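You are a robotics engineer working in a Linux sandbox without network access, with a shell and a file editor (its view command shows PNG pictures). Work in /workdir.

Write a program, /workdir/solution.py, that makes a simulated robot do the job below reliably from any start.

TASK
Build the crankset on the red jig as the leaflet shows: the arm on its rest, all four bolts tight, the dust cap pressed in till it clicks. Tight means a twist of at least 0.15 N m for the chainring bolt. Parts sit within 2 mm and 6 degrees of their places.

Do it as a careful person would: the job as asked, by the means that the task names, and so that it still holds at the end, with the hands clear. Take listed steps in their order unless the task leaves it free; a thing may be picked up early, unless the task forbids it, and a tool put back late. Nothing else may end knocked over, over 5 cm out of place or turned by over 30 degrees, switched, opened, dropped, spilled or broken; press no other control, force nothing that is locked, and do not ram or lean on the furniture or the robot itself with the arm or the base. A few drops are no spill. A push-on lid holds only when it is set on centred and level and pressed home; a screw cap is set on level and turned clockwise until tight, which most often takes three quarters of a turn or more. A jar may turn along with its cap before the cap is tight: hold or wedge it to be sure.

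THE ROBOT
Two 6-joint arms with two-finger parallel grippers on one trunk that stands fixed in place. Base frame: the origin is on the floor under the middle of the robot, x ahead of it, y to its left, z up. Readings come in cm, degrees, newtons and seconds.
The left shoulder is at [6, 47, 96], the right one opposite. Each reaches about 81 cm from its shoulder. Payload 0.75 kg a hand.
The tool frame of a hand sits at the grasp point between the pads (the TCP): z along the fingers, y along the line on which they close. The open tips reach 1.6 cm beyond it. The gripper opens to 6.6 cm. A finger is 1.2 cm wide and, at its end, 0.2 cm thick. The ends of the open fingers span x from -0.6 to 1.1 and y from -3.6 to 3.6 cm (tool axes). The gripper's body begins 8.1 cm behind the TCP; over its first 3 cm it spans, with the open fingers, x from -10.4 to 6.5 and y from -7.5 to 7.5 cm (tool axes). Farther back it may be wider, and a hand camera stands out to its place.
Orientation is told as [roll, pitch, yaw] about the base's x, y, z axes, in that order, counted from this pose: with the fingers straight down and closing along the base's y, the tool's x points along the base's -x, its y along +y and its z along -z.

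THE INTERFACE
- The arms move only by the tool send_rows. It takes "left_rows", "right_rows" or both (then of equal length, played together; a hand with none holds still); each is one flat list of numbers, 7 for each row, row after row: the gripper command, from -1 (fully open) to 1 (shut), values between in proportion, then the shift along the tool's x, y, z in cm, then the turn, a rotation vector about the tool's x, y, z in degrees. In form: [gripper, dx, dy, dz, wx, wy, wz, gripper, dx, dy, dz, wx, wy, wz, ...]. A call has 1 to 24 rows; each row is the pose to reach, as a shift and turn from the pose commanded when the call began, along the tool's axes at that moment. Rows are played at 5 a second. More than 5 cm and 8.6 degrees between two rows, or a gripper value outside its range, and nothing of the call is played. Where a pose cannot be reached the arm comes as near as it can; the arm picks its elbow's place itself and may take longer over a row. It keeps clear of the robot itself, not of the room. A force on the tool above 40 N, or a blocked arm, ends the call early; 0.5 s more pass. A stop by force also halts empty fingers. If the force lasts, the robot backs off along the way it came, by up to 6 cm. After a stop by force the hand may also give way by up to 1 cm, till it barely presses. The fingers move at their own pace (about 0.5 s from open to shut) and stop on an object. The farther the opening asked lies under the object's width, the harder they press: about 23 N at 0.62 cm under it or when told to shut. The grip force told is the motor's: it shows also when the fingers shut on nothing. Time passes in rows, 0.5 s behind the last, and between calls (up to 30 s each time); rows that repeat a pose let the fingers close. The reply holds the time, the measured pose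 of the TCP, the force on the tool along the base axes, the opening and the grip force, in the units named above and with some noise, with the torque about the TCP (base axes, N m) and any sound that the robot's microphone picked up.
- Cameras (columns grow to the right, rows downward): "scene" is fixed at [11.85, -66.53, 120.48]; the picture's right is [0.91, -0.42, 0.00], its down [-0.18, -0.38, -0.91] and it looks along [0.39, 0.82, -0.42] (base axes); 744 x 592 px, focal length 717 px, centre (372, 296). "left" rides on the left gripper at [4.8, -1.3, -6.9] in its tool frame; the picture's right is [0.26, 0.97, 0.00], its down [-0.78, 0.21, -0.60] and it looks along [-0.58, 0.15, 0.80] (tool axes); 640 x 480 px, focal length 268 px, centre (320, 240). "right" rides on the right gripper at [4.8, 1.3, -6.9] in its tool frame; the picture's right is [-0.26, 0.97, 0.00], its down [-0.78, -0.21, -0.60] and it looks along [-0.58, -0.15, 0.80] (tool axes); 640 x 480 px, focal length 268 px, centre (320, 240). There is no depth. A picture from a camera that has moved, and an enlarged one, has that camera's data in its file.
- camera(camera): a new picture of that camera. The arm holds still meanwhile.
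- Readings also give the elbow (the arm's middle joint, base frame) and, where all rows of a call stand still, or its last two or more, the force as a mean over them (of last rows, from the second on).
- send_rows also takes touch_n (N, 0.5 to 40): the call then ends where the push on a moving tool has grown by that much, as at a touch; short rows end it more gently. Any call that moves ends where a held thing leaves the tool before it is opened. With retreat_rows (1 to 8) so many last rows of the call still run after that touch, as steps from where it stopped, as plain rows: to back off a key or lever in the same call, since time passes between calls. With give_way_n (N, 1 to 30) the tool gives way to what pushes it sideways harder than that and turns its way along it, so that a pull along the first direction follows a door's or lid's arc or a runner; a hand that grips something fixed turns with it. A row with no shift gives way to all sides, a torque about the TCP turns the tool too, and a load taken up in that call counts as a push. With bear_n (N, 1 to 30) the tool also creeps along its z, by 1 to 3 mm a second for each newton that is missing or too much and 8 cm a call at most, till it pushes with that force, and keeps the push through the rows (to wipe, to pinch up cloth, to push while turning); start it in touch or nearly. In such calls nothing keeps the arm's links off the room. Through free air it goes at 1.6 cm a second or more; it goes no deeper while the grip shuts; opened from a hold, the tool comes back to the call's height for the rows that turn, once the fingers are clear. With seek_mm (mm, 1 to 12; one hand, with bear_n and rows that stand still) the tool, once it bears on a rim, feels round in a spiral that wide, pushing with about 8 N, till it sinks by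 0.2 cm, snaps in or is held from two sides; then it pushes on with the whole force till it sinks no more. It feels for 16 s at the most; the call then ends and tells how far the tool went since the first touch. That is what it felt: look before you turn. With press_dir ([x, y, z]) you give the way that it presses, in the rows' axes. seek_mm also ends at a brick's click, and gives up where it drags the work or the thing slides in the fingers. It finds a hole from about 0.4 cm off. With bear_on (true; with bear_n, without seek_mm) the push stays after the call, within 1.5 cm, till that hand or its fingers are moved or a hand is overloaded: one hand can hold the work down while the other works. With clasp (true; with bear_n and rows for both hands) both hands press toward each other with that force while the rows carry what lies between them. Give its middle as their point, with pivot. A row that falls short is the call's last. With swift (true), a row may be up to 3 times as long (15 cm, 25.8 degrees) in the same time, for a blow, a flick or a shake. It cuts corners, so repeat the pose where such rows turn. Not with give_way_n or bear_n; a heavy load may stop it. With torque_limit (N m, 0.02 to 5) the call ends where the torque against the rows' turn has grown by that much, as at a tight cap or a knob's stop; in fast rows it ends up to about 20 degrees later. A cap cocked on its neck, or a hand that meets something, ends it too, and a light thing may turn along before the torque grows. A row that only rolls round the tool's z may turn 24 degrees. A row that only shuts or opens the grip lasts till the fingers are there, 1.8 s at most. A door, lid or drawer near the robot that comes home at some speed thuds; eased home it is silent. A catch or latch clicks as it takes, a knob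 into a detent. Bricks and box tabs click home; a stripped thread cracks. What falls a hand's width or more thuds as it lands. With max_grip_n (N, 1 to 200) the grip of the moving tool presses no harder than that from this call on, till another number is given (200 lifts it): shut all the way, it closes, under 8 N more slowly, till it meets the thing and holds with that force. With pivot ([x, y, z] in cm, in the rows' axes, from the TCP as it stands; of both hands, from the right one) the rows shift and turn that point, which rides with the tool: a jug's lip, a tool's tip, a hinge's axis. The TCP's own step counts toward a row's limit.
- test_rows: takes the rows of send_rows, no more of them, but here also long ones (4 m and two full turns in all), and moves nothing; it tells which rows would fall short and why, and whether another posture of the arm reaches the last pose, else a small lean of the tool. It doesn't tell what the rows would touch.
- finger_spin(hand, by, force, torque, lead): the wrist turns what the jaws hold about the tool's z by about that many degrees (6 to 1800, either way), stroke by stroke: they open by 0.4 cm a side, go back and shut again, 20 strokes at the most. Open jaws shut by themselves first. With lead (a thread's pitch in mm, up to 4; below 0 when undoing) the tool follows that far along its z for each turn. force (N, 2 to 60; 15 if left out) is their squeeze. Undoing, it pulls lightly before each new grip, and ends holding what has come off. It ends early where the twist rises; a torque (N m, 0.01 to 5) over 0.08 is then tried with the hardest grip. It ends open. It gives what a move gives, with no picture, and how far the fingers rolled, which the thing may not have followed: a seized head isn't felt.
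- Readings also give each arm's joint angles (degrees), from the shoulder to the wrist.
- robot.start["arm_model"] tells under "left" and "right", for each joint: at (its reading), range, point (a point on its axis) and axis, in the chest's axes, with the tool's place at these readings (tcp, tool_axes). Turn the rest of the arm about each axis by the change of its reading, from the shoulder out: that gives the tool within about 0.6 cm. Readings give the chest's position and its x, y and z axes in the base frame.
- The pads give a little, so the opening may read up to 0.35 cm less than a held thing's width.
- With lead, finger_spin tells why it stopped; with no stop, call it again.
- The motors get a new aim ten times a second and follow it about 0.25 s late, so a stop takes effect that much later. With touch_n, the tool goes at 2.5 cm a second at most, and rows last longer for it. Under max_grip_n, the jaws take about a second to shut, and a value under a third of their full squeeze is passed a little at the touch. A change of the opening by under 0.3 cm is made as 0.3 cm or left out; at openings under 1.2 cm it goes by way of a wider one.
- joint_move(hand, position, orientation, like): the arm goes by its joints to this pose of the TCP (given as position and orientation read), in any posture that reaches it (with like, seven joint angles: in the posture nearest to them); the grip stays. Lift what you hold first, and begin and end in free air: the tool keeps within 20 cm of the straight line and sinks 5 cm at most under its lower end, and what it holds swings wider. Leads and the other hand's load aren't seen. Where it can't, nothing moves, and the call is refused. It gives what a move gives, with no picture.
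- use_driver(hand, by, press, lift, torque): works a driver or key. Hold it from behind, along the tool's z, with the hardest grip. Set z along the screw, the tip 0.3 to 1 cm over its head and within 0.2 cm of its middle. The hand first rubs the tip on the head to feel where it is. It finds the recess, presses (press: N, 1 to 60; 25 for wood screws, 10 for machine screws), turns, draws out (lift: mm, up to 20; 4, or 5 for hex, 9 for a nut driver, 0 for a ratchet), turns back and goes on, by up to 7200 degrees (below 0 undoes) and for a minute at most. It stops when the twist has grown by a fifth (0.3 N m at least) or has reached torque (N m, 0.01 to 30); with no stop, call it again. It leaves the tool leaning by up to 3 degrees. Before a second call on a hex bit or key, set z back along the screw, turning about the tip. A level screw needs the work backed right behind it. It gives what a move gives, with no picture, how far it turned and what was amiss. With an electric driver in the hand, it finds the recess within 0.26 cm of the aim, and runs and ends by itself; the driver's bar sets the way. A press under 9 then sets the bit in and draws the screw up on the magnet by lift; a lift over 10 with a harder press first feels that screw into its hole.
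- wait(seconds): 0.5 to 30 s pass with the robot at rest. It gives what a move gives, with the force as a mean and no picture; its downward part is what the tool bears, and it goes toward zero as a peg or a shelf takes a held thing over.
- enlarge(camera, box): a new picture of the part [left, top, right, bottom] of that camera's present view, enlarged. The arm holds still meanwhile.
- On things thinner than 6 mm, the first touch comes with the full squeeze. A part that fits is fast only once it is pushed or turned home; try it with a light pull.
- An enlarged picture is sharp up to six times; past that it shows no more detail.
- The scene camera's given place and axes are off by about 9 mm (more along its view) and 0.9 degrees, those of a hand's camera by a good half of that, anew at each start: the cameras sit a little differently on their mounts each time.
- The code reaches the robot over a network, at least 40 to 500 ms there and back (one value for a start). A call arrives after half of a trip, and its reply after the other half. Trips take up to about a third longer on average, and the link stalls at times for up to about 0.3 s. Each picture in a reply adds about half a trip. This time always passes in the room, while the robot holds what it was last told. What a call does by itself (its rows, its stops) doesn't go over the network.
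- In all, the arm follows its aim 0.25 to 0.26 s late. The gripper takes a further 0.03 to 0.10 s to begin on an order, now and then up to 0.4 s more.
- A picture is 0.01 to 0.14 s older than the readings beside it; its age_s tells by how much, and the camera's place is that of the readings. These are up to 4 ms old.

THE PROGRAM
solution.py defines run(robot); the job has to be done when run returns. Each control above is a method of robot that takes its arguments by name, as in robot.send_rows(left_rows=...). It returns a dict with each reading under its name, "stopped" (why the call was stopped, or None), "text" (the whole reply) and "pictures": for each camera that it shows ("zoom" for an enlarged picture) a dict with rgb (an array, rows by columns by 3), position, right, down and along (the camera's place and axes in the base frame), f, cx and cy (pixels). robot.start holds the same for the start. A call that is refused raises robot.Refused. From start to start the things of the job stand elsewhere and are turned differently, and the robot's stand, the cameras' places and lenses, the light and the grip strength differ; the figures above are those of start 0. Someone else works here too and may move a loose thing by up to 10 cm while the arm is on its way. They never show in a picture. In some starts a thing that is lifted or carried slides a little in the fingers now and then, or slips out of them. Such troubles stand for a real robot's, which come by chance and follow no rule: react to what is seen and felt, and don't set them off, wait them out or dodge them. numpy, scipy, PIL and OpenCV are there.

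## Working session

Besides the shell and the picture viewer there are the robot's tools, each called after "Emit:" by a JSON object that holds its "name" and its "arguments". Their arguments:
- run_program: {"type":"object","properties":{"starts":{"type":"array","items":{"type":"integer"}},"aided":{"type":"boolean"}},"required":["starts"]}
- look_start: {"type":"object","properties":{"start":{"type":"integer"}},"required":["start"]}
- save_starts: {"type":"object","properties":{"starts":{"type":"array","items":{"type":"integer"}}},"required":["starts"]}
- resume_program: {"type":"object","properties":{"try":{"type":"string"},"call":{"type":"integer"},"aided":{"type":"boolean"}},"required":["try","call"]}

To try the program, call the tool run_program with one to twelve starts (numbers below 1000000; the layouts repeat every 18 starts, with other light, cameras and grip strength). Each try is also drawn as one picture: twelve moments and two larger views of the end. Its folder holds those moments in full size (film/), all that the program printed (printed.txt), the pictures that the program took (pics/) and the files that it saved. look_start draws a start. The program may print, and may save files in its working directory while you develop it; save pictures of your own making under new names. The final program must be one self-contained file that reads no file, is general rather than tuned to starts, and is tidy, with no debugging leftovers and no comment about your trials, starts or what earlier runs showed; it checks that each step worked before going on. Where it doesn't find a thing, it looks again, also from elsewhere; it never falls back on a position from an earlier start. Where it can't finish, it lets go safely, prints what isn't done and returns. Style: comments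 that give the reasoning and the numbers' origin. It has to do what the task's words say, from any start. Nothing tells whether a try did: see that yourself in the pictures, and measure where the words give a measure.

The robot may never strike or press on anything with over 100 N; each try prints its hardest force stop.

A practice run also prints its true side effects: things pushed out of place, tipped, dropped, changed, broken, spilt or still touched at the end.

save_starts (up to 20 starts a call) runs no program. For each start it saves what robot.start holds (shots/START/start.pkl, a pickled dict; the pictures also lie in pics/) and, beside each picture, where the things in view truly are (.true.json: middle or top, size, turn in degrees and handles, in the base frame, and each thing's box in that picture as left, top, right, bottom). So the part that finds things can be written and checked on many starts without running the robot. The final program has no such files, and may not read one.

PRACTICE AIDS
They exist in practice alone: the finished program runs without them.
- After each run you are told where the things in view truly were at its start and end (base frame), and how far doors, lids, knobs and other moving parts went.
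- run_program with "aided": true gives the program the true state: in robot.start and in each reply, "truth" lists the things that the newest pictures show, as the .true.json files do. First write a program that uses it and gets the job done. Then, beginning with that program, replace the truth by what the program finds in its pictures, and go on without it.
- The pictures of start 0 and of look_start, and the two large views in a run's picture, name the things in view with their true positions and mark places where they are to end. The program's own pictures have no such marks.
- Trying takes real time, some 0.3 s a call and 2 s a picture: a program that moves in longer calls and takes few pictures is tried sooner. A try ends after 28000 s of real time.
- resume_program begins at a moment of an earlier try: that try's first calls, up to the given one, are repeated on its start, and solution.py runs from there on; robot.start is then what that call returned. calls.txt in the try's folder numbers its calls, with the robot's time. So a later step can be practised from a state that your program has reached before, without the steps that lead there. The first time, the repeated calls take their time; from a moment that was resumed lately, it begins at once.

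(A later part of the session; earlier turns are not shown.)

```bash
cd /workdir; cat src/h_survey.py src/i_handle.py
```

```text
# ---------------------------------------------------------------------------------------------
# Finding the jig, the boards and the parts.
# ---------------------------------------------------------------------------------------------

# Views for calibration, in the slab's frame: (point, distance, swing, lean).  They turn each
# wrist joint well both ways.
JIG_SIGHTS = (((5, 0, 1), 16, 0, 8), ((1, 0, 4), 7, 45, 0), ((1, 0, 4), 7, -45, 0),
              ((0, 0, 4), 6, 0, 25))
BOARD_SIGHTS = (((0, 0, 2), 22, -25, 10), ((-9, -3, 2), 12, 20, 0), ((6, -5, 2), 14, -45, 0),
                ((-4, -4, 2), 13, -20, 28))
TABLE_GRID = np.stack(np.meshgrid(np.arange(15.0, 85), np.arange(-65.0, 75), TABLE), -1)[:, :, 0]
GOOD_SHARE = 0.5  # a part in plain view shows 0.7 to 0.95 of its edges, anything else under 0.4


def specks(view, blocks):
    """Pixels of small things on the table or the boards, the most striking first.

    On a top view of the picture, a small thing has edges in all directions, unlike a board's rim
    or a shadow; the weaker direction is its score.  What the blocks hide is left out.
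    """
    hidden = finger_cover(view)
    for points in map(corners_of, blocks):
        if apply(inv(view.camera), points)[:, 2].min() > 1:
            outline = cv2.convexHull(view.pixels(points).clip(-9999, 9999).astype(np.int32))
            cv2.fillConvexPoly(hidden, outline, 1)
    eye, line = view.camera[:3, 3], np.arange(-36, 36, 0.15)
    grid = np.stack(np.meshgrid(line + eye[0], line + eye[1], TABLE + 1), -1)[:, :, 0]
    u = view.pixels(grid)
    clear = 1 - cv2.dilate(hidden, np.ones((5, 5), np.uint8)).astype(np.float32)
    seen = ((sample(clear, u, cv2.BORDER_CONSTANT) > 0.99) & ((grid - eye) @ view.camera[:3, 2] > 3)
            & (norm(grid - eye, axis=-1) < 1.8 * (eye[2] - TABLE))).astype(np.float32)
    top = sample(view.image, u)
    top /= cv2.GaussianBlur(top.mean(2) + 0.05, (0, 0), 10)[..., None]
    gx, gy = (cv2.Sobel(top, -1, *k, scale=1 / 8) * cv2.erode(seen, None)[..., None]
              for k in ((1, 0), (0, 1)))
    xx, xy, yy = (cv2.GaussianBlur(a.sum(2), (0, 0), 3.5) for a in (gx * gx, gx * gy, gy * gy))
    score = np.sqrt(np.maximum((xx + yy) / 2 - np.hypot((xx - yy) / 2, xy), 0))
    score += 0.2 * cv2.GaussianBlur(sample(is_orange(view).astype(np.float32), u) * seen, (0, 0), 6)
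    peaks = (score == cv2.dilate(score, np.ones((15, 15), np.uint8))) & (seen > 0) & (score > 0.04)
    return u[peaks][np.argsort(-score[peaks])]


def match(view, kind, guess, radius):
    """The best fit of a part that lies about level within `radius` of a guess, turned any way."""
    if kind.small:
        yaws, spread = np.arange(0, kind.period, 20), (0.08, 0.08, 0.07, 0.1, 0.1, 8)
    else:
        yaws, spread = np.arange(0, kind.period, 4), (0.2, 0.2, 0.2, 0.5, 1.5, 2)
    spread = np.array(spread) * (1, 1, 1, 1, 1, 0.001 if kind.round else 1)
    poses = scan(view, kind.shape, guess, radius, yaws, 5 if kind.period == 360 else 3)
    return max((find(view, kind.shape, pose, spread) for pose in poses), key=lambda f: f.share)


class Part:
    def __init__(self, kind, pose):
        self.kind, self.pose, self.lost = kind, pose, False


class Finder:
    """The two arms, and what is known of the room."""

    def __init__(self, robot):
        self.robot = robot
        self.left, self.right = self.arms = Arm(robot, "left"), Arm(robot, "right")
        self.slabs, self.fixtures, self.parts = TABLE_BLOCK, np.zeros((0, 8)), []
        self.bare = np.zeros(TABLE_GRID.shape[:2], np.uint8)

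    def furnish(self, pose, blocks):
        self.slabs = np.vstack([self.slabs, placed(pose, blocks[:1])])
        self.fixtures = np.vstack([self.fixtures, placed(pose, blocks[1:])])

    def things(self, without=None):
        """The blocks of all that stands on the slabs, but for parts in hand and one more."""
        skip = (without, self.left.load, self.right.load)
        return np.vstack([self.fixtures] + [placed(p.pose, p.kind.blocks) for p in self.parts
                                            if p not in skip and not p.lost])

    def room(self, without=None):
        return np.vstack([self.slabs, self.things(without)])

    def ground(self, point):
        return max(slab[7] for slab in self.slabs if within(slab, point)[0] or slab[7] == TABLE)

    def park(self, arm):
        """Fold an arm away before its own shoulder, out of the other's reach."""
        home = reach_to(np.array([29.0, 1.06 * arm.shoulder[1], TABLE + 22]), 0, 0)
        if norm(arm.tool[:3, 3] - home[:3, 3]) > 3:
            arm.travel(self.room(), home)

    def use(self, arm):
        self.park(self.right if arm is self.left else self.left)

    def look_from(self, arm, point, distance, swing=0.0):
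        """The camera sees a wide band across the point that the fingers aim at, 14 cm deep."""
        self.use(arm)
        arm.opening = 6.6
        arm.travel(self.room(), arm.viewpoint(self.room(), point, distance, swing))
        return arm.look()

    def learn_arm(self, arm, colour, shape, corners, top, blocks, sights):
        """Calibrate an arm on a slab, and enter that slab; gives its pose."""
        view = arm.view_from(self.robot.start["pictures"][arm.side])
        arm.lens = view.f, view.centre
        fingers = seat_camera(view)
        balance_colours(view)
        for station in (None, (38, 0.3), (38, 0.7), (38, 0.0), (48, 0.4)):
            arm.set_offsets(np.zeros(6))
            if station:
                view = self.look_from(arm, (station[0], station[1] * arm.shoulder[1], TABLE), 28)
            pose, fits = slab_guess(view, colour, corners, top), []
            if pose is None:
                continue
            for sight, loose in zip((None,) + sights, [(4, 2.5), (1.5, 1)] + [(0.5, 0.4)] * 3):
                if sight:
                    room = np.vstack([self.room(), placed(pose, blocks)])
                    arm.travel(room, arm.viewpoint(room, apply(pose, sight[0]), *sight[1:]))
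                    view = arm.look()
                fits.append(find_slab(view, colour, shape, corners, top, pose, *loose))
                if fits[-1].share < 0.15:
                    break
                pose, misses = calibrate(arm, fingers, fits, pose)
            else:
                dbg(arm.side, arm.offsets, pose[:3, 3], round(yaw_of(pose), 1), np.array(misses), np.array([f.share for f in fits]))  # DEV
                if np.median(misses) < 1.0:  # pixels
                    arm.set_level(TABLE - pose[2, 3])
                    pose = flat(*pose[:2, 3], TABLE, yaw_of(pose))
                    self.furnish(pose, blocks)
                    return pose
        raise Mishap(f"the {arm.side} hand's camera finds no board to go by")

    def sight(self, arm, part, radius):
        """Fit a part that is within `radius` of where it is thought to be."""
        kind, guess = part.kind, part.pose
        if kind.small:
            view = arm.zoom(ball(apply(guess, kind.middle), kind.size + radius))
            found = match(view, kind, guess, radius)
        else:
            view = arm.look()
            found = find(view, kind.shape, guess, (radius / 2, radius / 2, 0.15, 0.5, 1.5, 3 * radius),
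                         count=900)
        show("sight", view, (kind.shape, found.pose))  # DEV
        dbg("  sight", kind.name, found.share, to_steps(inv(guess) @ found.pose))  # DEV
        return found

    def map_table(self, view):
        green = sample(is_green(view) & (1 - finger_cover(view)), view.pixels(TABLE_GRID),
                       cv2.BORDER_CONSTANT)
        self.bare |= green & (norm(TABLE_GRID - view.camera[:3, 3], axis=-1) < 50)

    def small_parts(self, view, kinds, zone):
        """Enlarge the specks of a view that lie in a zone; yields the new parts of these kinds."""
        pixels = specks(view, self.things())
        for pixel in pixels[within(zone, view.on_level(pixels, TABLE + 1))][:7]:
            # The speck may lie on any slab that its ray meets.
            places = [(*view.on_level(pixel, z + 0.6)[:2], z) for z in np.unique(self.slabs[:, 7])]
            places = [p for p in places if abs(self.ground(p) - p[2]) < 0.01] or places
            if clearance(self.things(), np.array([(0, 0, 0.6, 0)]), shift(*places[0])) < 0.3:
                continue
            zoom = view.arm.zoom(np.vstack([ball(p + 0.6 * UP, 2.3) for p in places]))
            found, form = max(((match(zoom, form, shift(*p), 1.0), form) for p in places
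                               for kind in kinds for form in kind.forms), key=lambda x: x[0].share)
            show("speck", zoom, (form.shape, found.pose))  # DEV
            dbg("  speck", form.name, form is form.upright, found.share, found.seen, found.pose[:3, 3])  # DEV
            if found.share > GOOD_SHARE and found.seen > 50:
                x, y, z = found.pose[:3, 3]
                level = min(places, key=lambda p: abs(p[2] - z))[2]
                yield Part(form, flat(x, y, level, yaw_of(found.pose)))

    def large_part(self, view, kind, guess, radius):
        """A ring or the crank near a guess: on its stand, or else on a board or the table."""
        for z in (guess[2, 3], TABLE + BOARD_TOP, TABLE):
            found = match(view, kind, raised(guess, z - guess[2, 3]), radius)
            show("large", view, (kind.shape, found.pose))  # DEV
            dbg("  large", kind.name, found.share, found.seen, found.pose[:3, 3], yaw_of(found.pose))  # DEV
            if found.share > GOOD_SHARE and found.seen > 100:
                return Part(kind, found.pose)
        return None

    def search(self, part, radius=13.0):
        """Look for a part from ever other sides, about where it last was."""
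        kind, last = part.kind.upright, apply(part.pose, part.kind.middle) * (1, 1, 0) + TABLE * UP
        arms = sorted(self.arms, key=lambda arm: norm(last - arm.base))
        for back, swing in ((2, 0), (-7, 0), (11, 0), (2, 45), (2, -45)):
            for arm in [arm for arm in arms if norm(last - arm.base) < 80]:
                try:
                    view = self.look_from(arm, last - polar(back, arm.bearing(last) + swing), 18, swing)
                except Unreachable:
                    continue
                if kind.small:
                    found = next(self.small_parts(view, [kind], pillar(*last[:2], radius, 0, 0)), None)
                else:
                    found = self.large_part(view, kind, part.pose, radius)
                if found:
                    part.kind, part.pose, part.lost = found.kind, found.pose, False
                    return
        raise Unreachable(f"the {kind.name} is nowhere to be seen")


# ---------------------------------------------------------------------------------------------
# Handling parts: choosing a grasp, taking a part, and setting it down.
# ---------------------------------------------------------------------------------------------

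GAP = 1.2  # the fingers open this much wider than the part
PADS = shift(0.32, 0, 1.2)  # where the pads bear, in the tool frame
DETOUR = 2.5  # what setting a part down on the way costs, next to the grasps' awkwardness


def transfers(kind, here, there):
    """The cost of each grasp from here to there, for each turn that leaves the part the same."""
    steps = range(0, len(HEADINGS), kind.period // HEADING_STEP)
    return here[..., None, :, :] + np.stack([np.roll(there, -k, -2) for k in steps], -3)


def cheapest(kind, here, there):
    return transfers(kind, here, there).min((-3, -2, -1))


class Handler(Finder):
    def grasp_costs(self, arm, part, poses, gap=GAP):
        """What each of a part's grasps costs, with the part at this pose or at each of these."""
        kind = part.kind
        tools = poses[..., None, None, :, :] @ kind.grasps[kind.taken]
        cost = arm.strain(tools) + (LEANS / 30) ** 2
        ok = np.isfinite(cost)
        if ok.any():
            room, balls = self.room(part), hand_balls(kind.width + gap)
            ends = balls[:, 2] > 0
            body = clearance(room, balls[~ends], tools[ok])
            clear = np.minimum(body, clearance(room, balls[ends], tools[ok]) + 0.1) > 0
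            cost[ok] += np.where(clear, 2 * (1 - body).clip(0) ** 2, np.inf)
        table = np.full(poses.shape[:-2] + kind.grasps.shape[:2], np.inf)
        table[..., kind.taken, :] = cost
        return table

    def plan(self, arm, part, goal):
        """The best grasp for a transfer, and the goal turned as that grasp needs it."""
        kind = part.kind
        total = transfers(kind, *(self.grasp_costs(arm, part, pose) for pose in (part.pose, goal)))
        k, i, j = np.unravel_index(np.argmin(total), total.shape)
        if not np.isfinite(total[k, i, j]):
            raise Mishap(f"the {kind.name} cannot be reached")
        dbg("  plan", arm.side, total[k, i, j], "lean", LEANS[j])  # DEV
        return kind.grasps[i, j], goal @ turn(2, k * kind.period)

    def spots(self, part, arms):
        """Poses on bare table that suit these arms, and what their want of room costs."""
        kind = part.kind
        bare = cv2.morphologyEx(self.bare, cv2.MORPH_CLOSE, np.ones((5, 5), np.uint8))
        rim = cv2.distanceTransform(np.pad(bare, 1), cv2.DIST_L2, 5)[1:-1, 1:-1]
        places = TABLE_GRID[::2, ::2][rim[::2, ::2] > 2.5]
        far = np.max([np.abs(norm((places - arm.base)[:, :2], axis=1) - 45) for arm in arms], 0)
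        places, far = places[far < 27], far[far < 27]
        yaws = np.arange(0, 360, 15) if kind.period == 360 else [0]
        poses = np.array([flat(*p, yaw) @ shift(-kind.middle[0]) for p in places for yaw in yaws])
        if not len(poses):
            raise Unreachable("no bare place on the table has been seen")
        outline = underside(kind.blocks) + (0, 0, 0.5, 0)
        cells = (outline[:, :2] @ poses[:, :2, :2].transpose(0, 2, 1) + poses[:, None, :2, 3]
                 - TABLE_GRID[0, 0, :2])
        free = np.minimum(clearance(self.room(part)[1:], outline, poses),
                          sample(rim, cells, cv2.BORDER_CONSTANT).min(1) - 0.5)
        cost = np.where(free > 0.7, 0.3 * (3.5 - free).clip(0) ** 2, np.inf)
        best = np.argsort(np.repeat(far, len(yaws)) + 2 * cost)[:1400 // kind.taken.sum()]
        return poses[best], cost[best]

    def bring_in_reach(self, part, goal):
        """Only the left arm reaches the jig.  Where it cannot well take the part there in one
        grasp, either arm first moves the part to a better place on the table."""
        kind, left = part.kind, self.left
        there = self.grasp_costs(left, part, goal)
        direct = cheapest(kind, self.grasp_costs(left, part, part.pose), there)
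        if direct < there.min() + DETOUR + 1:
            return
        spots, cost = self.spots(part, self.arms)
        onward = cost + cheapest(kind, self.grasp_costs(left, part, spots), there) + DETOUR
        totals = np.array([onward + cheapest(kind, self.grasp_costs(arm, part, part.pose),
                                             self.grasp_costs(arm, part, spots)) for arm in self.arms])
        k, i = np.unravel_index(np.argmin(totals), totals.shape)
        dbg("  direct", direct, "relay", totals[k, i], self.arms[k].side, spots[i][:3, 3], yaw_of(spots[i]))  # DEV
        if totals[k, i] < direct:
            self.move(self.arms[k], part, spots[i])
        elif not np.isfinite(direct):
            raise Unreachable(f"the {kind.name} cannot be brought to its place")

    def stand_up(self, part):
        """A lying part is taken leaning to one side and put down leaning to the other.  Where the
        hand cannot lean that way, it first lays the part down in a better direction."""
        kind, options = part.kind, []
        for arm in self.arms:
            spots, cost = self.spots(part, [arm])
            here, laid = (self.grasp_costs(arm, part, poses) for poses in (part.pose, spots))
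            stood = spots[:, None] @ kind.stood
            there = (self.grasp_costs(arm, part, stood) + cost[:, None, None, None]
                     + 3 * np.linspace(0, 1, len(kind.stood))[:, None, None] ** 2)
            direct = cheapest(kind, here, there)
            i, j = np.unravel_index(np.argmin(direct), direct.shape)
            options.append((direct[i, j], arm, stood[i, j], spots[i]))
            turned = cheapest(kind, here, laid) + cheapest(kind, laid, there.min((0, 1))) + cost
            options.append((turned.min() + DETOUR, arm, spots[np.argmin(turned)], None))
        cost, arm, goal, standing = min(options, key=lambda option: option[0])
        dbg("  stand up", [round(o[0], 1) for o in options], goal[:3, 3])  # DEV
        if not np.isfinite(cost):
            raise Unreachable(f"the lying {kind.name} cannot be stood up")
        self.move(arm, part, goal)
        if standing is not None:
            part.kind, part.pose = kind.upright, standing

    def move(self, arm, part, goal):
        self.set_down(arm, self.pick(arm, part, goal))

    def look_at_load(self, arm, view):
        """Fit the part in the fingers; it may have slid along the pads and swung between them."""
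        kind, pads = arm.load.kind, inv(arm.held) @ PADS
        spin, best = 0.01 if kind.round else 1.0, None
        for slide, swing in ((0.1, 2), (0.4, 9)):
            rock = 7 if kind is SPACER else 0.3 + 0.3 * swing  # a spacer is held along two lines
            found = find(view, about(kind.shape, pads), view.tool @ PADS,
                         (slide, 0.03 + 0.2 * slide, slide, rock, swing, spin), count=400 + 100 * swing)
            dbg("  load", found.share, to_steps(inv(view.tool @ PADS) @ found.pose))  # DEV
            if best is None or found.share > best.share + 0.08:
                best = found
            if best.share > 0.65:
                break
        arm.held = inv(view.tool) @ best.pose @ inv(pads)
        show("load", view, (kind.shape, view.tool @ arm.held))  # DEV

    def holds(self, arm, kind):
        """The pads give a little, and a bolt's head has flats."""
        return -0.45 < arm.width - kind.width < 0.25

    def pick(self, arm, part, goal):
        """Take a part so that it can be set at `goal`; gives the goal as the grasp needs it turned."""
        kind = part.kind
        self.use(arm)
        grasp, _ = self.plan(arm, part, goal)
        arm.travel(self.room(), raised(part.pose @ grasp, 3.5), opening=kind.width + GAP)
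        found = self.sight(arm, part, 1.2)
        if found.share < GOOD_SHARE:
            part.lost = True
            raise Mishap(f"the {kind.name} is not where it was")
        part.pose = raised(found.pose, part.pose[2, 3] - found.pose[2, 3])
        grasp, goal = self.plan(arm, part, goal)
        target = found.pose @ grasp
        arm.go(raised(target, 3.0), raised(target, 1.5), target, pace=2.5)
        miss = arm.settle(target, (0.2, kind.depth_tolerance))
        arm.grip(0)
        dbg("  gripped", miss, "width", arm.width, arm.reply[arm.side + "_grip_force"])  # DEV
        if not self.holds(arm, kind):
            raise Mishap(f"the {kind.name} is not in the fingers")
        held = inv(arm.tool) @ found.pose
        arm.load, arm.held = part, shift(0, (inv(grasp) - held)[1, 3], 0) @ held
        arm.go(raised(target, 1.0), raised(target, 2.2), pace=1.2, free=False)
        return goal

    def let_go(self, arm):
        """Open the fingers and rise clear."""
        part, start = arm.load, arm.tool
        part.pose, arm.load = start @ arm.held, None
        arm.grip(part.kind.width + GAP)
        arm.go(raised(start, 1.2), raised(start, 3.0), pace=1.5, free=False)

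    def view_of_load(self, arm, *more):
        """A picture of the part in the fingers and of these points, as large as they allow."""
        kind = arm.load.kind
        if not self.holds(arm, kind):
            raise Mishap(f"the {kind.name} has slipped from the fingers")
        if not kind.small:
            return arm.look()
        middle = apply(arm.tool @ arm.held, kind.middle)
        return arm.zoom(np.vstack([ball(middle, kind.size + 0.3), *more]))

    def set_down(self, arm, goal):
        """Put the part in the fingers on the table."""
        part = arm.load
        arm.travel(self.room(), raised(goal @ inv(arm.held), 1.5 + arm.table_rise))
        self.look_at_load(arm, self.view_of_load(arm))
        tapper = Tapper(arm, raised(goal @ inv(arm.held), arm.table_rise), arm.held[:3, 3])
        for _ in range(4):
            depth = tapper.land()[2]
            dbg("  down", depth, arm.table_rise, arm.reply[arm.side + "_contact_force"])  # DEV
            if depth < 0.2:
                break
            tapper.aim_at(raised(tapper.target, -depth))  # it has met nothing yet
        if part.kind.small and part.kind is part.kind.upright:
            arm.table_rise = np.clip((arm.tool @ arm.held - goal)[2, 3], -0.5, 0.6)
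        self.let_go(arm)
        part.pose = flat(*part.pose[:2, 3], goal[2, 3], yaw_of(part.pose))

    def insert(self, arm, goal, entry, landmark, place, aside=(0, 0, 0)):
        """Bring the part in the fingers into a close fit that begins `entry` over its seat `goal`.

        The part and a landmark (a shape at `place`) are measured in one picture, taken with the
        part a little `aside` where it would hide the landmark.  Gives the Tapper that got it in.
        """
        kind, seat = arm.load.kind, goal
        for attempt, short in enumerate((0.04, 0.08, 0.0, 0.04, 0.12, -0.04)):
            hover = shift(*aside) @ raised(seat, entry + 1.0) @ inv(arm.held)
            if attempt:
                arm.go(raised(arm.tool, 1.0), hover, pace=1.0, free=False)
            else:
                arm.travel(self.room(), raised(hover, 1.5), hover)
            view = self.view_of_load(arm, ball(raised(seat, entry)[:3, 3], kind.size + 0.4))
            self.look_at_load(arm, view)
            found = find(view, landmark, place, (0.08, 0.08, 0.05, 0.1, 0.1, 0.3))
            show("mark", view, (kind.shape, view.tool @ arm.held), (landmark, found.pose))  # DEV
            dbg("  mark", found.share, to_steps(inv(place) @ found.pose), "tilt", tilt_of(view.tool @ arm.held))  # DEV
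            seat = flat(*found.pose[:3, 3], yaw_of(found.pose)) @ inv(place) @ goal
            # Under load the hand creeps outward, so the aim is a little short, and it is varied.
            mouth = shift(*polar(-short, arm.q[0], entry)) @ seat
            if kind.round:
                mouth = flat(*mouth[:3, 3], yaw_of(arm.tool @ arm.held))
            if any(aside) or tilt_of(arm.tool @ arm.held) > 1:
                arm.go(raised(mouth, 0.8) @ inv(arm.held), pace=1.0)
            tapper = Tapper(arm, mouth @ inv(arm.held), arm.held[:3, 3])
            for _ in range(5):
                depth = tapper.tap(0.3, 0.4)[2]
                if depth > 0.15:
                    return tapper
                if depth < -0.12:  # it has not come down yet
                    tapper.deepen(-depth)
        raise Mishap(f"the {kind.name} does not go in")
```

```bash
cd /workdir; cat src/j_key.py src/k_job.py src/z_run.py; cat dev/main.py dev/log.py dev/mk.sh
```

```text
# ---------------------------------------------------------------------------------------------
# The hex key.  Only the right arm reaches its holder and only the left one the jig, so it is
# handed over: the right hand takes the handle's end from the side, the left its middle from above.
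# ---------------------------------------------------------------------------------------------

RIGHT_ON_KEY = grasp_at(np.array([-2.3, 0, 10.45]), 0, 82)
LEFT_ON_KEY = shift(0, 0, 11.6) @ tool_axes(0, 0)
MEETING = flat(41, 12, TABLE + 11, 50)  # easy for both arms, and the tip clears the crankset
LEVEL_HAND = reach_to(np.array([48.0, -50.0, TABLE + 30]), -4, 85)  # room to turn the wrist up


class Mechanic(Handler):
    def level_right_hand(self):
        if self.right.bend > 0:
            self.park(self.right)
            self.right.bend = -1
            self.right.anchor(LEVEL_HAND)

    def take_key(self):
        arm, stand = self.right, self.board @ KEY_STAND
        self.park(self.left)
        self.level_right_hand()
        target = stand @ RIGHT_ON_KEY
        arm.go(raised(target, 8), raised(target, 3.5), opening=KEY.width + 1.6)
        arm.go(raised(target, 2), raised(target, 1), target, pace=1.5)
        arm.grip(0)
        dbg("  key gripped", arm.miss(target, TIP), arm.width)  # DEV
        if not self.holds(arm, KEY):
            raise Mishap("the hex key is not in the fingers")
        arm.load, arm.held = Part(KEY, stand), inv(arm.tool) @ stand
        self.key_grasp = arm.tool
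        arm.go(raised(arm.tool, 2), raised(arm.tool, 6), pace=1.2, free=False)

    def pass_key(self, giver, taker, grasp, approach):
        """The taker comes along its fingers; the giver lets go only when the taker holds."""
        target = giver.tool @ giver.held @ grasp
        taker.go(*(target @ shift(z=-back) for back in approach), opening=KEY.width + 1.8)
        taker.go(target @ shift(z=-2), target, pace=1.5)
        if taker.bend > 0:
            taker.settle(target, (0.15, 0.15))
        taker.grip(0)
        if not self.holds(taker, KEY):
            raise Mishap("the hex key was not handed over")
        held = inv(taker.tool) @ giver.tool @ giver.held
        taker.load, giver.load = giver.load, None
        taker.held = shift(held[0, 3] - inv(grasp)[0, 3], 0, held[2, 3] - inv(grasp)[2, 3]) @ inv(grasp)
        giver.grip(KEY.width + 1.8)
        giver.go(giver.tool @ shift(z=-2), giver.tool @ shift(z=-6), pace=2, free=False)

    def key_to_left(self):
        right = self.right
        right.go(raised(self.key_grasp, 10), MEETING @ inv(right.held))
        self.pass_key(right, self.left, LEFT_ON_KEY, (8, 4))

    def measure_key(self):
        """The handle hides the tip from the left camera.  The right one watches the shaft while
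        the left wrist rolls: its sway tells where it sits in the hand."""
        left, right = self.arms
        right.go(MEETING @ RIGHT_ON_KEY @ shift(z=-6), opening=6.6)
        left.go(raised(MEETING @ LEFT_ON_KEY, 5))
        way, rows, sways = -np.sign(left.q[5]), [], []
        for i in range(4):
            if i:
                left.roll(80 * way)
            guess = left.tool @ left.held
            view = right.zoom(apply(guess, np.vstack([ball((0, 0, z), 1.2) for z in (0, 7)])))
            found = find(view, shaft_shape, guess, (0.3, 0.3, 0.15, 0.7, 0.7, 0.01))
            show("shaft", view, (shaft_shape, found.pose))  # DEV
            across = np.cross(found.pose[:3, 3] - view.camera[:3, 3], UP)
            across /= norm(across)
            ends = np.array([(0, 0, 0), (0, 0, 8)])
            dbg("  shaft", found.share, (apply(found.pose, ends) - apply(guess, ends)) @ across, (found.pose - guess)[2, 3], left.q)  # DEV
            if found.share > 0.3:
                rows.append([*(across @ guess[:3, :2]), 1])
                sways.append((apply(found.pose, ends) - apply(guess, ends)) @ across)
        if len(rows) < 3:
            raise Mishap("the hex key's shaft is not to be seen")
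        (tip, top) = np.linalg.lstsq(np.array(rows), np.array(sways), rcond=None)[0][:2].T
        slant = np.degrees((top - tip) / 8)
        dbg("  key", tip, slant, np.linalg.lstsq(np.array(rows), np.array(sways), rcond=None)[1] ** 0.5)  # DEV
        left.held = left.held @ from_steps([*tip, 0, -slant[1], slant[0], 0])
        right.go(MEETING @ RIGHT_ON_KEY @ shift(z=-12), raised(self.key_grasp, 10))

    def key_to_right(self):
        left, right = self.arms
        left.go(raised(left.tool, 4), MEETING @ inv(left.held))
        self.pass_key(left, right, RIGHT_ON_KEY, (9, 4))
        self.park(left)

    def return_key(self):
        arm, stand = self.right, self.board @ KEY_STAND
        home = stand @ inv(arm.held)
        arm.go(raised(home, 10), raised(home, HOLDER_DEPTH + 1))
        for _ in range(8):
            arm.go(raised(home, HOLDER_DEPTH + 0.5), raised(home, HOLDER_DEPTH - 0.8), pace=0.4, free=False)
            miss = arm.miss(raised(home, HOLDER_DEPTH - 0.8), arm.held[:3, 3])
            dbg("  key tap", miss)  # DEV
            if miss[2] > -0.4:
                break
        else:
            raise Mishap("the hex key does not go into its holder")
        arm.go(raised(home, 0.3), pace=1.0, free=False)
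        arm.load = None
        arm.grip(KEY.width + 1.8)
        arm.go(raised(arm.tool, 3), raised(arm.tool, 10), free=False)


# ---------------------------------------------------------------------------------------------
# The job, in the leaflet's order.
# ---------------------------------------------------------------------------------------------

TRIES = 7
TIGHT = 0.15  # N m, as the task asks
THREAD_PITCH = 0.125
BOLT_SEAT = CRANK_SEAT + SPIDER_THICKNESS - SHANK_LENGTH
THREAD_START = 0.3  # a bolt drops this far into its nut before the thread takes it
CAP_SEAT = CRANK_SEAT + HUB_TOP - PLUG_LENGTH

# Where loose parts may lie, and from where to look for them, in the crank board's frame.
LOOSE_ZONE = np.array([(-11, -2, 0, 36, 17.5, 0, 0, 0)])
STATIONS = ([("right", x, y) for x, y in ((-10, -10), (10, -10), (-26, -9), (13, 4), (-22, 7))]
            + [("left", x, y) for x, y in ((-26, -10), (-38, -6), (-24, 7))])


class Job(Mechanic):
    def __init__(self, robot):
        super().__init__(robot)
        self.jig = self.board = None
        self.doubts = []

    def steps(self):
        def four(text, step):
            return [(f"{text} {i + 1}", step, i) for i in range(4)]

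        return ([("finding the jig and the crank board", self.get_bearings),
                 ("finding the sleeve nuts and the dust cap", self.survey)]
                + four("sleeve nut", self.fit_nut)
                + [("finding the chainrings", self.find_rings),
                   ("small chainring", self.fit_plate, SMALL_RING, POST_TOP)]
                + four("spacer", self.fit_spacer)
                + [("large chainring", self.fit_plate, LARGE_RING, LARGE_RING_SEAT),
                   ("crank", self.fit_plate, CRANK, CRANK_SEAT)]
                + four("bolt", self.fit_bolt)
                + [("taking the hex key", self.take_key), ("handing the hex key over", self.key_to_left),
                   ("measuring the hex key", self.measure_key)]
                + four("tightening bolt", self.tighten)
                + [("handing the hex key back", self.key_to_right), ("putting the hex key away", self.return_key)]
                + [("dust cap", self.fit_cap), ("pressing the dust cap in", self.press_cap)])

    def of_kind(self, kind):
        return [part for part in self.parts if part.kind.upright is kind]

    def hole(self, i, level):
        """The i-th post, farthest first, at a height over the table; x points outward."""
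        angle = sorted(HOLE_ANGLES, key=lambda a: -norm(apply(self.jig, polar(5.2, a)) - self.left.base))[i]
        return self.jig @ turn(2, angle) @ shift(5.2, 0, level)

    def get_bearings(self):
        for arm in self.arms:
            arm.anchor()
        if self.jig is None:
            self.jig = self.learn_arm(self.left, redness, jig_shape, PLATE, PLATE_TOP, JIG_BLOCKS,
                                      JIG_SIGHTS)
        self.board = self.learn_arm(self.right, woodness, board_shape, BOARD, BOARD_TOP,
                                    BOARD_BLOCKS, BOARD_SIGHTS)
        self.parts = [Part(kind, self.board @ place) for kind, places in
                      ((SPACER, SPACER_PEGS), (BOLT, BOLT_CUPS), (CRANK, [CRANK_STAND]))
                      for place in places]

    def survey(self):
        def missing():
            return [kind for kind, count in ((NUT, 4), (CAP, 1)) if len(self.of_kind(kind)) < count]

        zone = placed(self.board, LOOSE_ZONE)[0]
        views = [(station, swing) for swing in (0, 45, -45) for station in STATIONS]
        for i, ((side, x, y), swing) in enumerate(views):
            if i >= 3 and not missing():  # the first three also show where the table is bare
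                self.parts.sort(key=lambda part: norm(part.pose[:3, 3] - self.left.base))
                return
            try:
                view = self.look_from(getattr(self, side), apply(self.board, (x, y, 0)), 17, swing)
            except Unreachable:
                continue
            show("over", view)  # DEV
            self.map_table(view)
            for part in self.small_parts(view, missing(), zone) if missing() else ():
                if part.kind.upright in missing():
                    self.parts.append(part)
                if not missing():
                    break
        if missing():
            raise Unreachable(f"a {missing()[0].name} is nowhere to be seen")

    def find_rings(self):
        """Their board lies beyond the jig's left end, the small ring first."""
        small = Part(SMALL_RING, self.jig @ shift(-20, -3, RING_STAND))
        self.search(small, 11)
        large = Part(LARGE_RING, shift(*polar(-RING_SPACING, yaw_of(self.jig))) @ small.pose)
        self.search(large, 9)
        x, y, _ = small.pose[:3, 3] - large.pose[:3, 3]
        middle = (small.pose[:2, 3] + large.pose[:2, 3]) / 2
        self.furnish(flat(*middle, TABLE, np.degrees(np.arctan2(y, x))), RING_BOARD_BLOCKS)
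        self.parts += [small, large]

    def fit_part(self, part, goal, entry, landmark, place, aside=(0, 0, 0)):
        """Fetch a part, put it in its place, and look that it is there."""
        arm = self.left
        if part.lost:
            self.search(part)
        for _ in range(3):
            if part.kind is not part.kind.upright:
                self.stand_up(part)
        if part.kind is not part.kind.upright:
            raise Mishap(f"the {part.kind.name} still lies on its side")
        self.bring_in_reach(part, goal)
        goal = self.pick(arm, part, goal)
        tapper = self.insert(arm, goal, entry, landmark, place, aside)
        if entry > 0.35:
            depth = tapper.play([tapper.level(d, 1) for d in np.linspace(0.5, entry + 0.1, 3)])[2]
            dbg("  seat", depth, entry)  # DEV
        arm.relax()
        self.let_go(arm)
        part.pose = goal
        found = self.sight(arm, part, 0.4)
        if found.share < 0.3:  # its neighbours hide some of it
            part.lost = True
            raise Mishap(f"the {part.kind.name} has not stayed in its place")
        if found.share > GOOD_SHARE and norm(found.pose[:3, 3] - goal[:3, 3]) > 0.3 + 0.3 * (part.kind is CAP):
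            part.pose = found.pose
            raise Mishap(f"the {part.kind.name} is not seated")

    def fit_nut(self, i):
        post = flat(*self.hole(i, POST_TOP)[:3, 3], yaw_of(self.jig))
        self.fit_part(self.of_kind(NUT)[i], post @ flat(0, 0, -FLANGE, 30), FLANGE, post_shape, post)

    def fit_spacer(self, i):
        self.fit_part(self.of_kind(SPACER)[i], self.hole(i, SPACER_SEAT), NUT_TOP - SPACER_SEAT,
                      lambda eye: barrel_shape(eye, SPACER_SEAT - NUT_SEAT), self.hole(i, NUT_SEAT))

    def fit_plate(self, kind, level):
        """A ring or the crank goes over all four nuts; the crank would hide them from the camera."""
        self.fit_part(self.of_kind(kind)[0], raised(self.jig, level), NUT_TOP - level,
                      stack_shape(level), self.jig, (-2.2 * (kind is CRANK), 0, 0))

    def fit_bolt(self, i):
        self.fit_part(self.of_kind(BOLT)[i], self.hole(i, NUT_TOP - THREAD_START), THREAD_START,
                      lobe_shape, self.hole(i, NUT_SEAT))

    def fit_cap(self):
        self.left.heard_click = False
        self.fit_part(self.of_kind(CAP)[0], raised(self.jig, CAP_SEAT + 0.3), 0.3, hub_shape,
                      raised(self.jig, CRANK_SEAT))

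    def tighten(self, i):
        pass

    def press_cap(self):
        """Shut fingers press on the cap's middle, harder each time, till it clicks."""
        arm, part = self.left, self.of_kind(CAP)[0]
        grasp, _ = self.plan(arm, part, part.pose)
        arm.travel(self.room(), raised(part.pose @ grasp, 3.5), opening=CAP.width + GAP)
        found = self.sight(arm, part, 0.5)
        target = raised(found.pose @ grasp, CAP_HEIGHT - 0.68 + 0.1)
        arm.go(raised(target, 1.5), opening=0.0)
        for force in (8, 14, 20, 26):
            if arm.heard_click:
                break
            arm.go(raised(target, 0.6), target, pace=1.0, free=False)
            arm.settle(target, (0.15, 0.2))
            arm.bear_down(force)
            dbg("  pressed", force, arm.miss(target, TIP), arm.reply["text"][-150:] if arm.heard_click else "")  # DEV
        arm.go(raised(target, 3.0), free=False)
        arm.grip(CAP.width + GAP)
        self.sight(arm, part, 0.5)  # DEV
        if not arm.heard_click:
            raise Mishap("the dust cap has not clicked")

    def recover(self):
        """After a mishap: get the hands clear, and put down whatever they still hold."""
        for arm in self.arms:
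            part = arm.load
            if part and not self.holds(arm, part.kind):
                x, y, _ = place_of(arm.tool @ arm.held)
                part.pose, part.lost, arm.load = flat(x, y, part.pose[2, 3]), True, None
            if not arm.load:
                arm.grip(min(6.6, max(arm.opening, arm.width + 0.8, 2.0)))
            if arm.tool[2, 3] < TABLE + 20:
                arm.go(raised(arm.tool, 3.0), pace=1.5, free=False)
            arm.anchor()
            if arm.load and part.kind.small:
                spots, cost = self.spots(part, [arm])
                goals = spots[:, None] @ np.array([turn(2, a) for a in range(0, 360, 30)])
                cost = cost[:, None] + arm.strain(goals @ inv(arm.held))
                self.set_down(arm, goals[np.unravel_index(np.argmin(cost), cost.shape)])
            elif arm.load:
                self.set_down(arm, part.pose)

    def persist(self, step, *arguments):
        for attempt in range(TRIES):
            try:
                if attempt:
                    self.recover()
                return step(*arguments)
            except Mishap as mishap:
                if isinstance(mishap, Unreachable) or attempt == TRIES - 1:
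                    raise
                print(f"Trying again: {mishap}.")
                dbg("MISHAP", mishap)  # DEV

    def withdraw(self):
        """Empty hands, away from the work."""
        for action in (self.recover, lambda: self.park(self.left), lambda: self.park(self.right)):
            try:
                self.persist(action)
            except Mishap as mishap:
                print(f"While withdrawing: {mishap}.")


def run(robot):
    job = Job(robot)
    steps = job.steps()
    try:
        while steps:
            job.persist(*steps[0][1:])
            steps.pop(0)
    except Mishap as mishap:
        print(f"Giving up: {mishap}.")
    job.withdraw()
    undone = job.doubts + [step[0] for step in steps]
    print("Not done: " + "; ".join(undone) + "." if undone else "The crankset is built.")
import traceback
KINDS=[f for k in(NUT,SPACER,BOLT,CAP,SMALL_RING,LARGE_RING,CRANK,KEY) for f in k.forms]
class Pk(pickle.Pickler):
    def persistent_id(s,o):
        if isinstance(o,Kind): return ('k',KINDS.index(o))
        if isinstance(o,Log): return ('r',0)
        if isinstance(o,dict) and 'left_position' in o: return ('y',0)
        for c in (Job,Arm,Part):
            if o is c: return ('c',c.__name__)
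class Un(pickle.Unpickler):
    def persistent_load(s,p): return KINDS[p[1]] if p[0]=='k' else ROBOT if p[0]=='r' else ROBOT.start if p[0]=='y' else globals()[p[1]]
def run(robot):
    robot=Log(robot); first=0
    try:
        job=Job(robot)
        if RESUME: job,first=Un(open(RESUME,'rb')).load()
        steps=job.steps(); i=first
        try:
            for i in ORDER(job,steps,first):
                Pk(open('ck%02d_%d.pkl'%(i,robot.n),'wb')).dump((job,i)); dbg('==',i,steps[i][0]); job.persist(*steps[i][1:]); robot.save()
            print('DONE',job.doubts)
        except Mishap as e: print('GIVE UP at',steps[i][0],e); dbg('GIVE UP',e)
        job.withdraw(); dbg('END')
    except Exception: print(traceback.format_exc()[-900:])
    finally: robot.save()
def ORDER(job,steps,first): return range(first,len(steps))
RESUME=None
import pickle, time
np.set_printoptions(precision=2,suppress=True,linewidth=170)
def light(r):
    r=dict(r); r['pictures']={c:{**p,'rgb':cv2.imencode('.jpg',np.ascontiguousarray(p['rgb']),[cv2.IMWRITE_JPEG_QUALITY,97,cv2.IMWRITE_JPEG_SAMPLING_FACTOR,0x111111])[1]} for c,p in r.get('pictures',{}).items()}; return r
class Log:
    def __init__(s,robot):
        s.r=robot; s.f=open('log.pk','wb'); pickle.dump(('start',{},light(robot.start)),s.f); s.start=robot.start; s.Refused=robot.Refused; s.last=robot.start; s.notes=[]; s.truth=robot.start.get('truth'); s.n=0
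        global ROBOT; ROBOT=s
    def __getattr__(s,n):
        f=getattr(s.r,n)
        def g(**k):
            r=f(**k); pickle.dump((n,k,light(r)),s.f); s.f.flush(); s.n+=1
            if 'left_position' in r: s.last=r
            if r.get('truth'): s.truth=r['truth']
            return r
        return g
    def things(s,name): return [t for t in s.truth or () if t['name']==name]
    def nearest(s,name,p): return min(s.things(name),key=lambda t:norm(np.array(t['centre'])-p),default=None)
    def save(s):
        pickle.dump(s.notes,open('notes.pkl','wb'))
_D=open('dbg.txt','w')
def dbg(*a): print('[%d %.0f]'%(ROBOT.n,ROBOT.last['time']),*[round(float(x),3) if isinstance(x,(float,np.floating)) else x for x in a],file=_D,flush=True)
def canvas(v,gamma=.7):
    return (255*(np.ascontiguousarray(v.rgb[...,::-1])/255.)**gamma).astype('u1')
def show(name,v,*items):
    im=canvas(v)
    for (shape,pose),col in zip(items,((0,255,255),(255,255,0),(255,0,255),(0,255,0),(0,0,255))*3):
        e=v.edges_of(shape,pose)
        for a in v.pixels(apply(pose,e[:,:3])): cv2.circle(im,(int(a[0]*16),int(a[1]*16)),18,col,-1,cv2.LINE_AA,4)
    cv2.imwrite('v%04d_%s.jpg'%(ROBOT.n,name),im)
    ROBOT.notes.append(('show',name,ROBOT.n,v.arm.side,v.arm.offsets,v.arm.mount,v.arm.gains,[p for s,p in items],v.arm.base))
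#!/bin/bash
cd /workdir; cat src/[a-y]_*.py dev/log.py "$@" > solution.py; python3 -m py_compile solution.py
```

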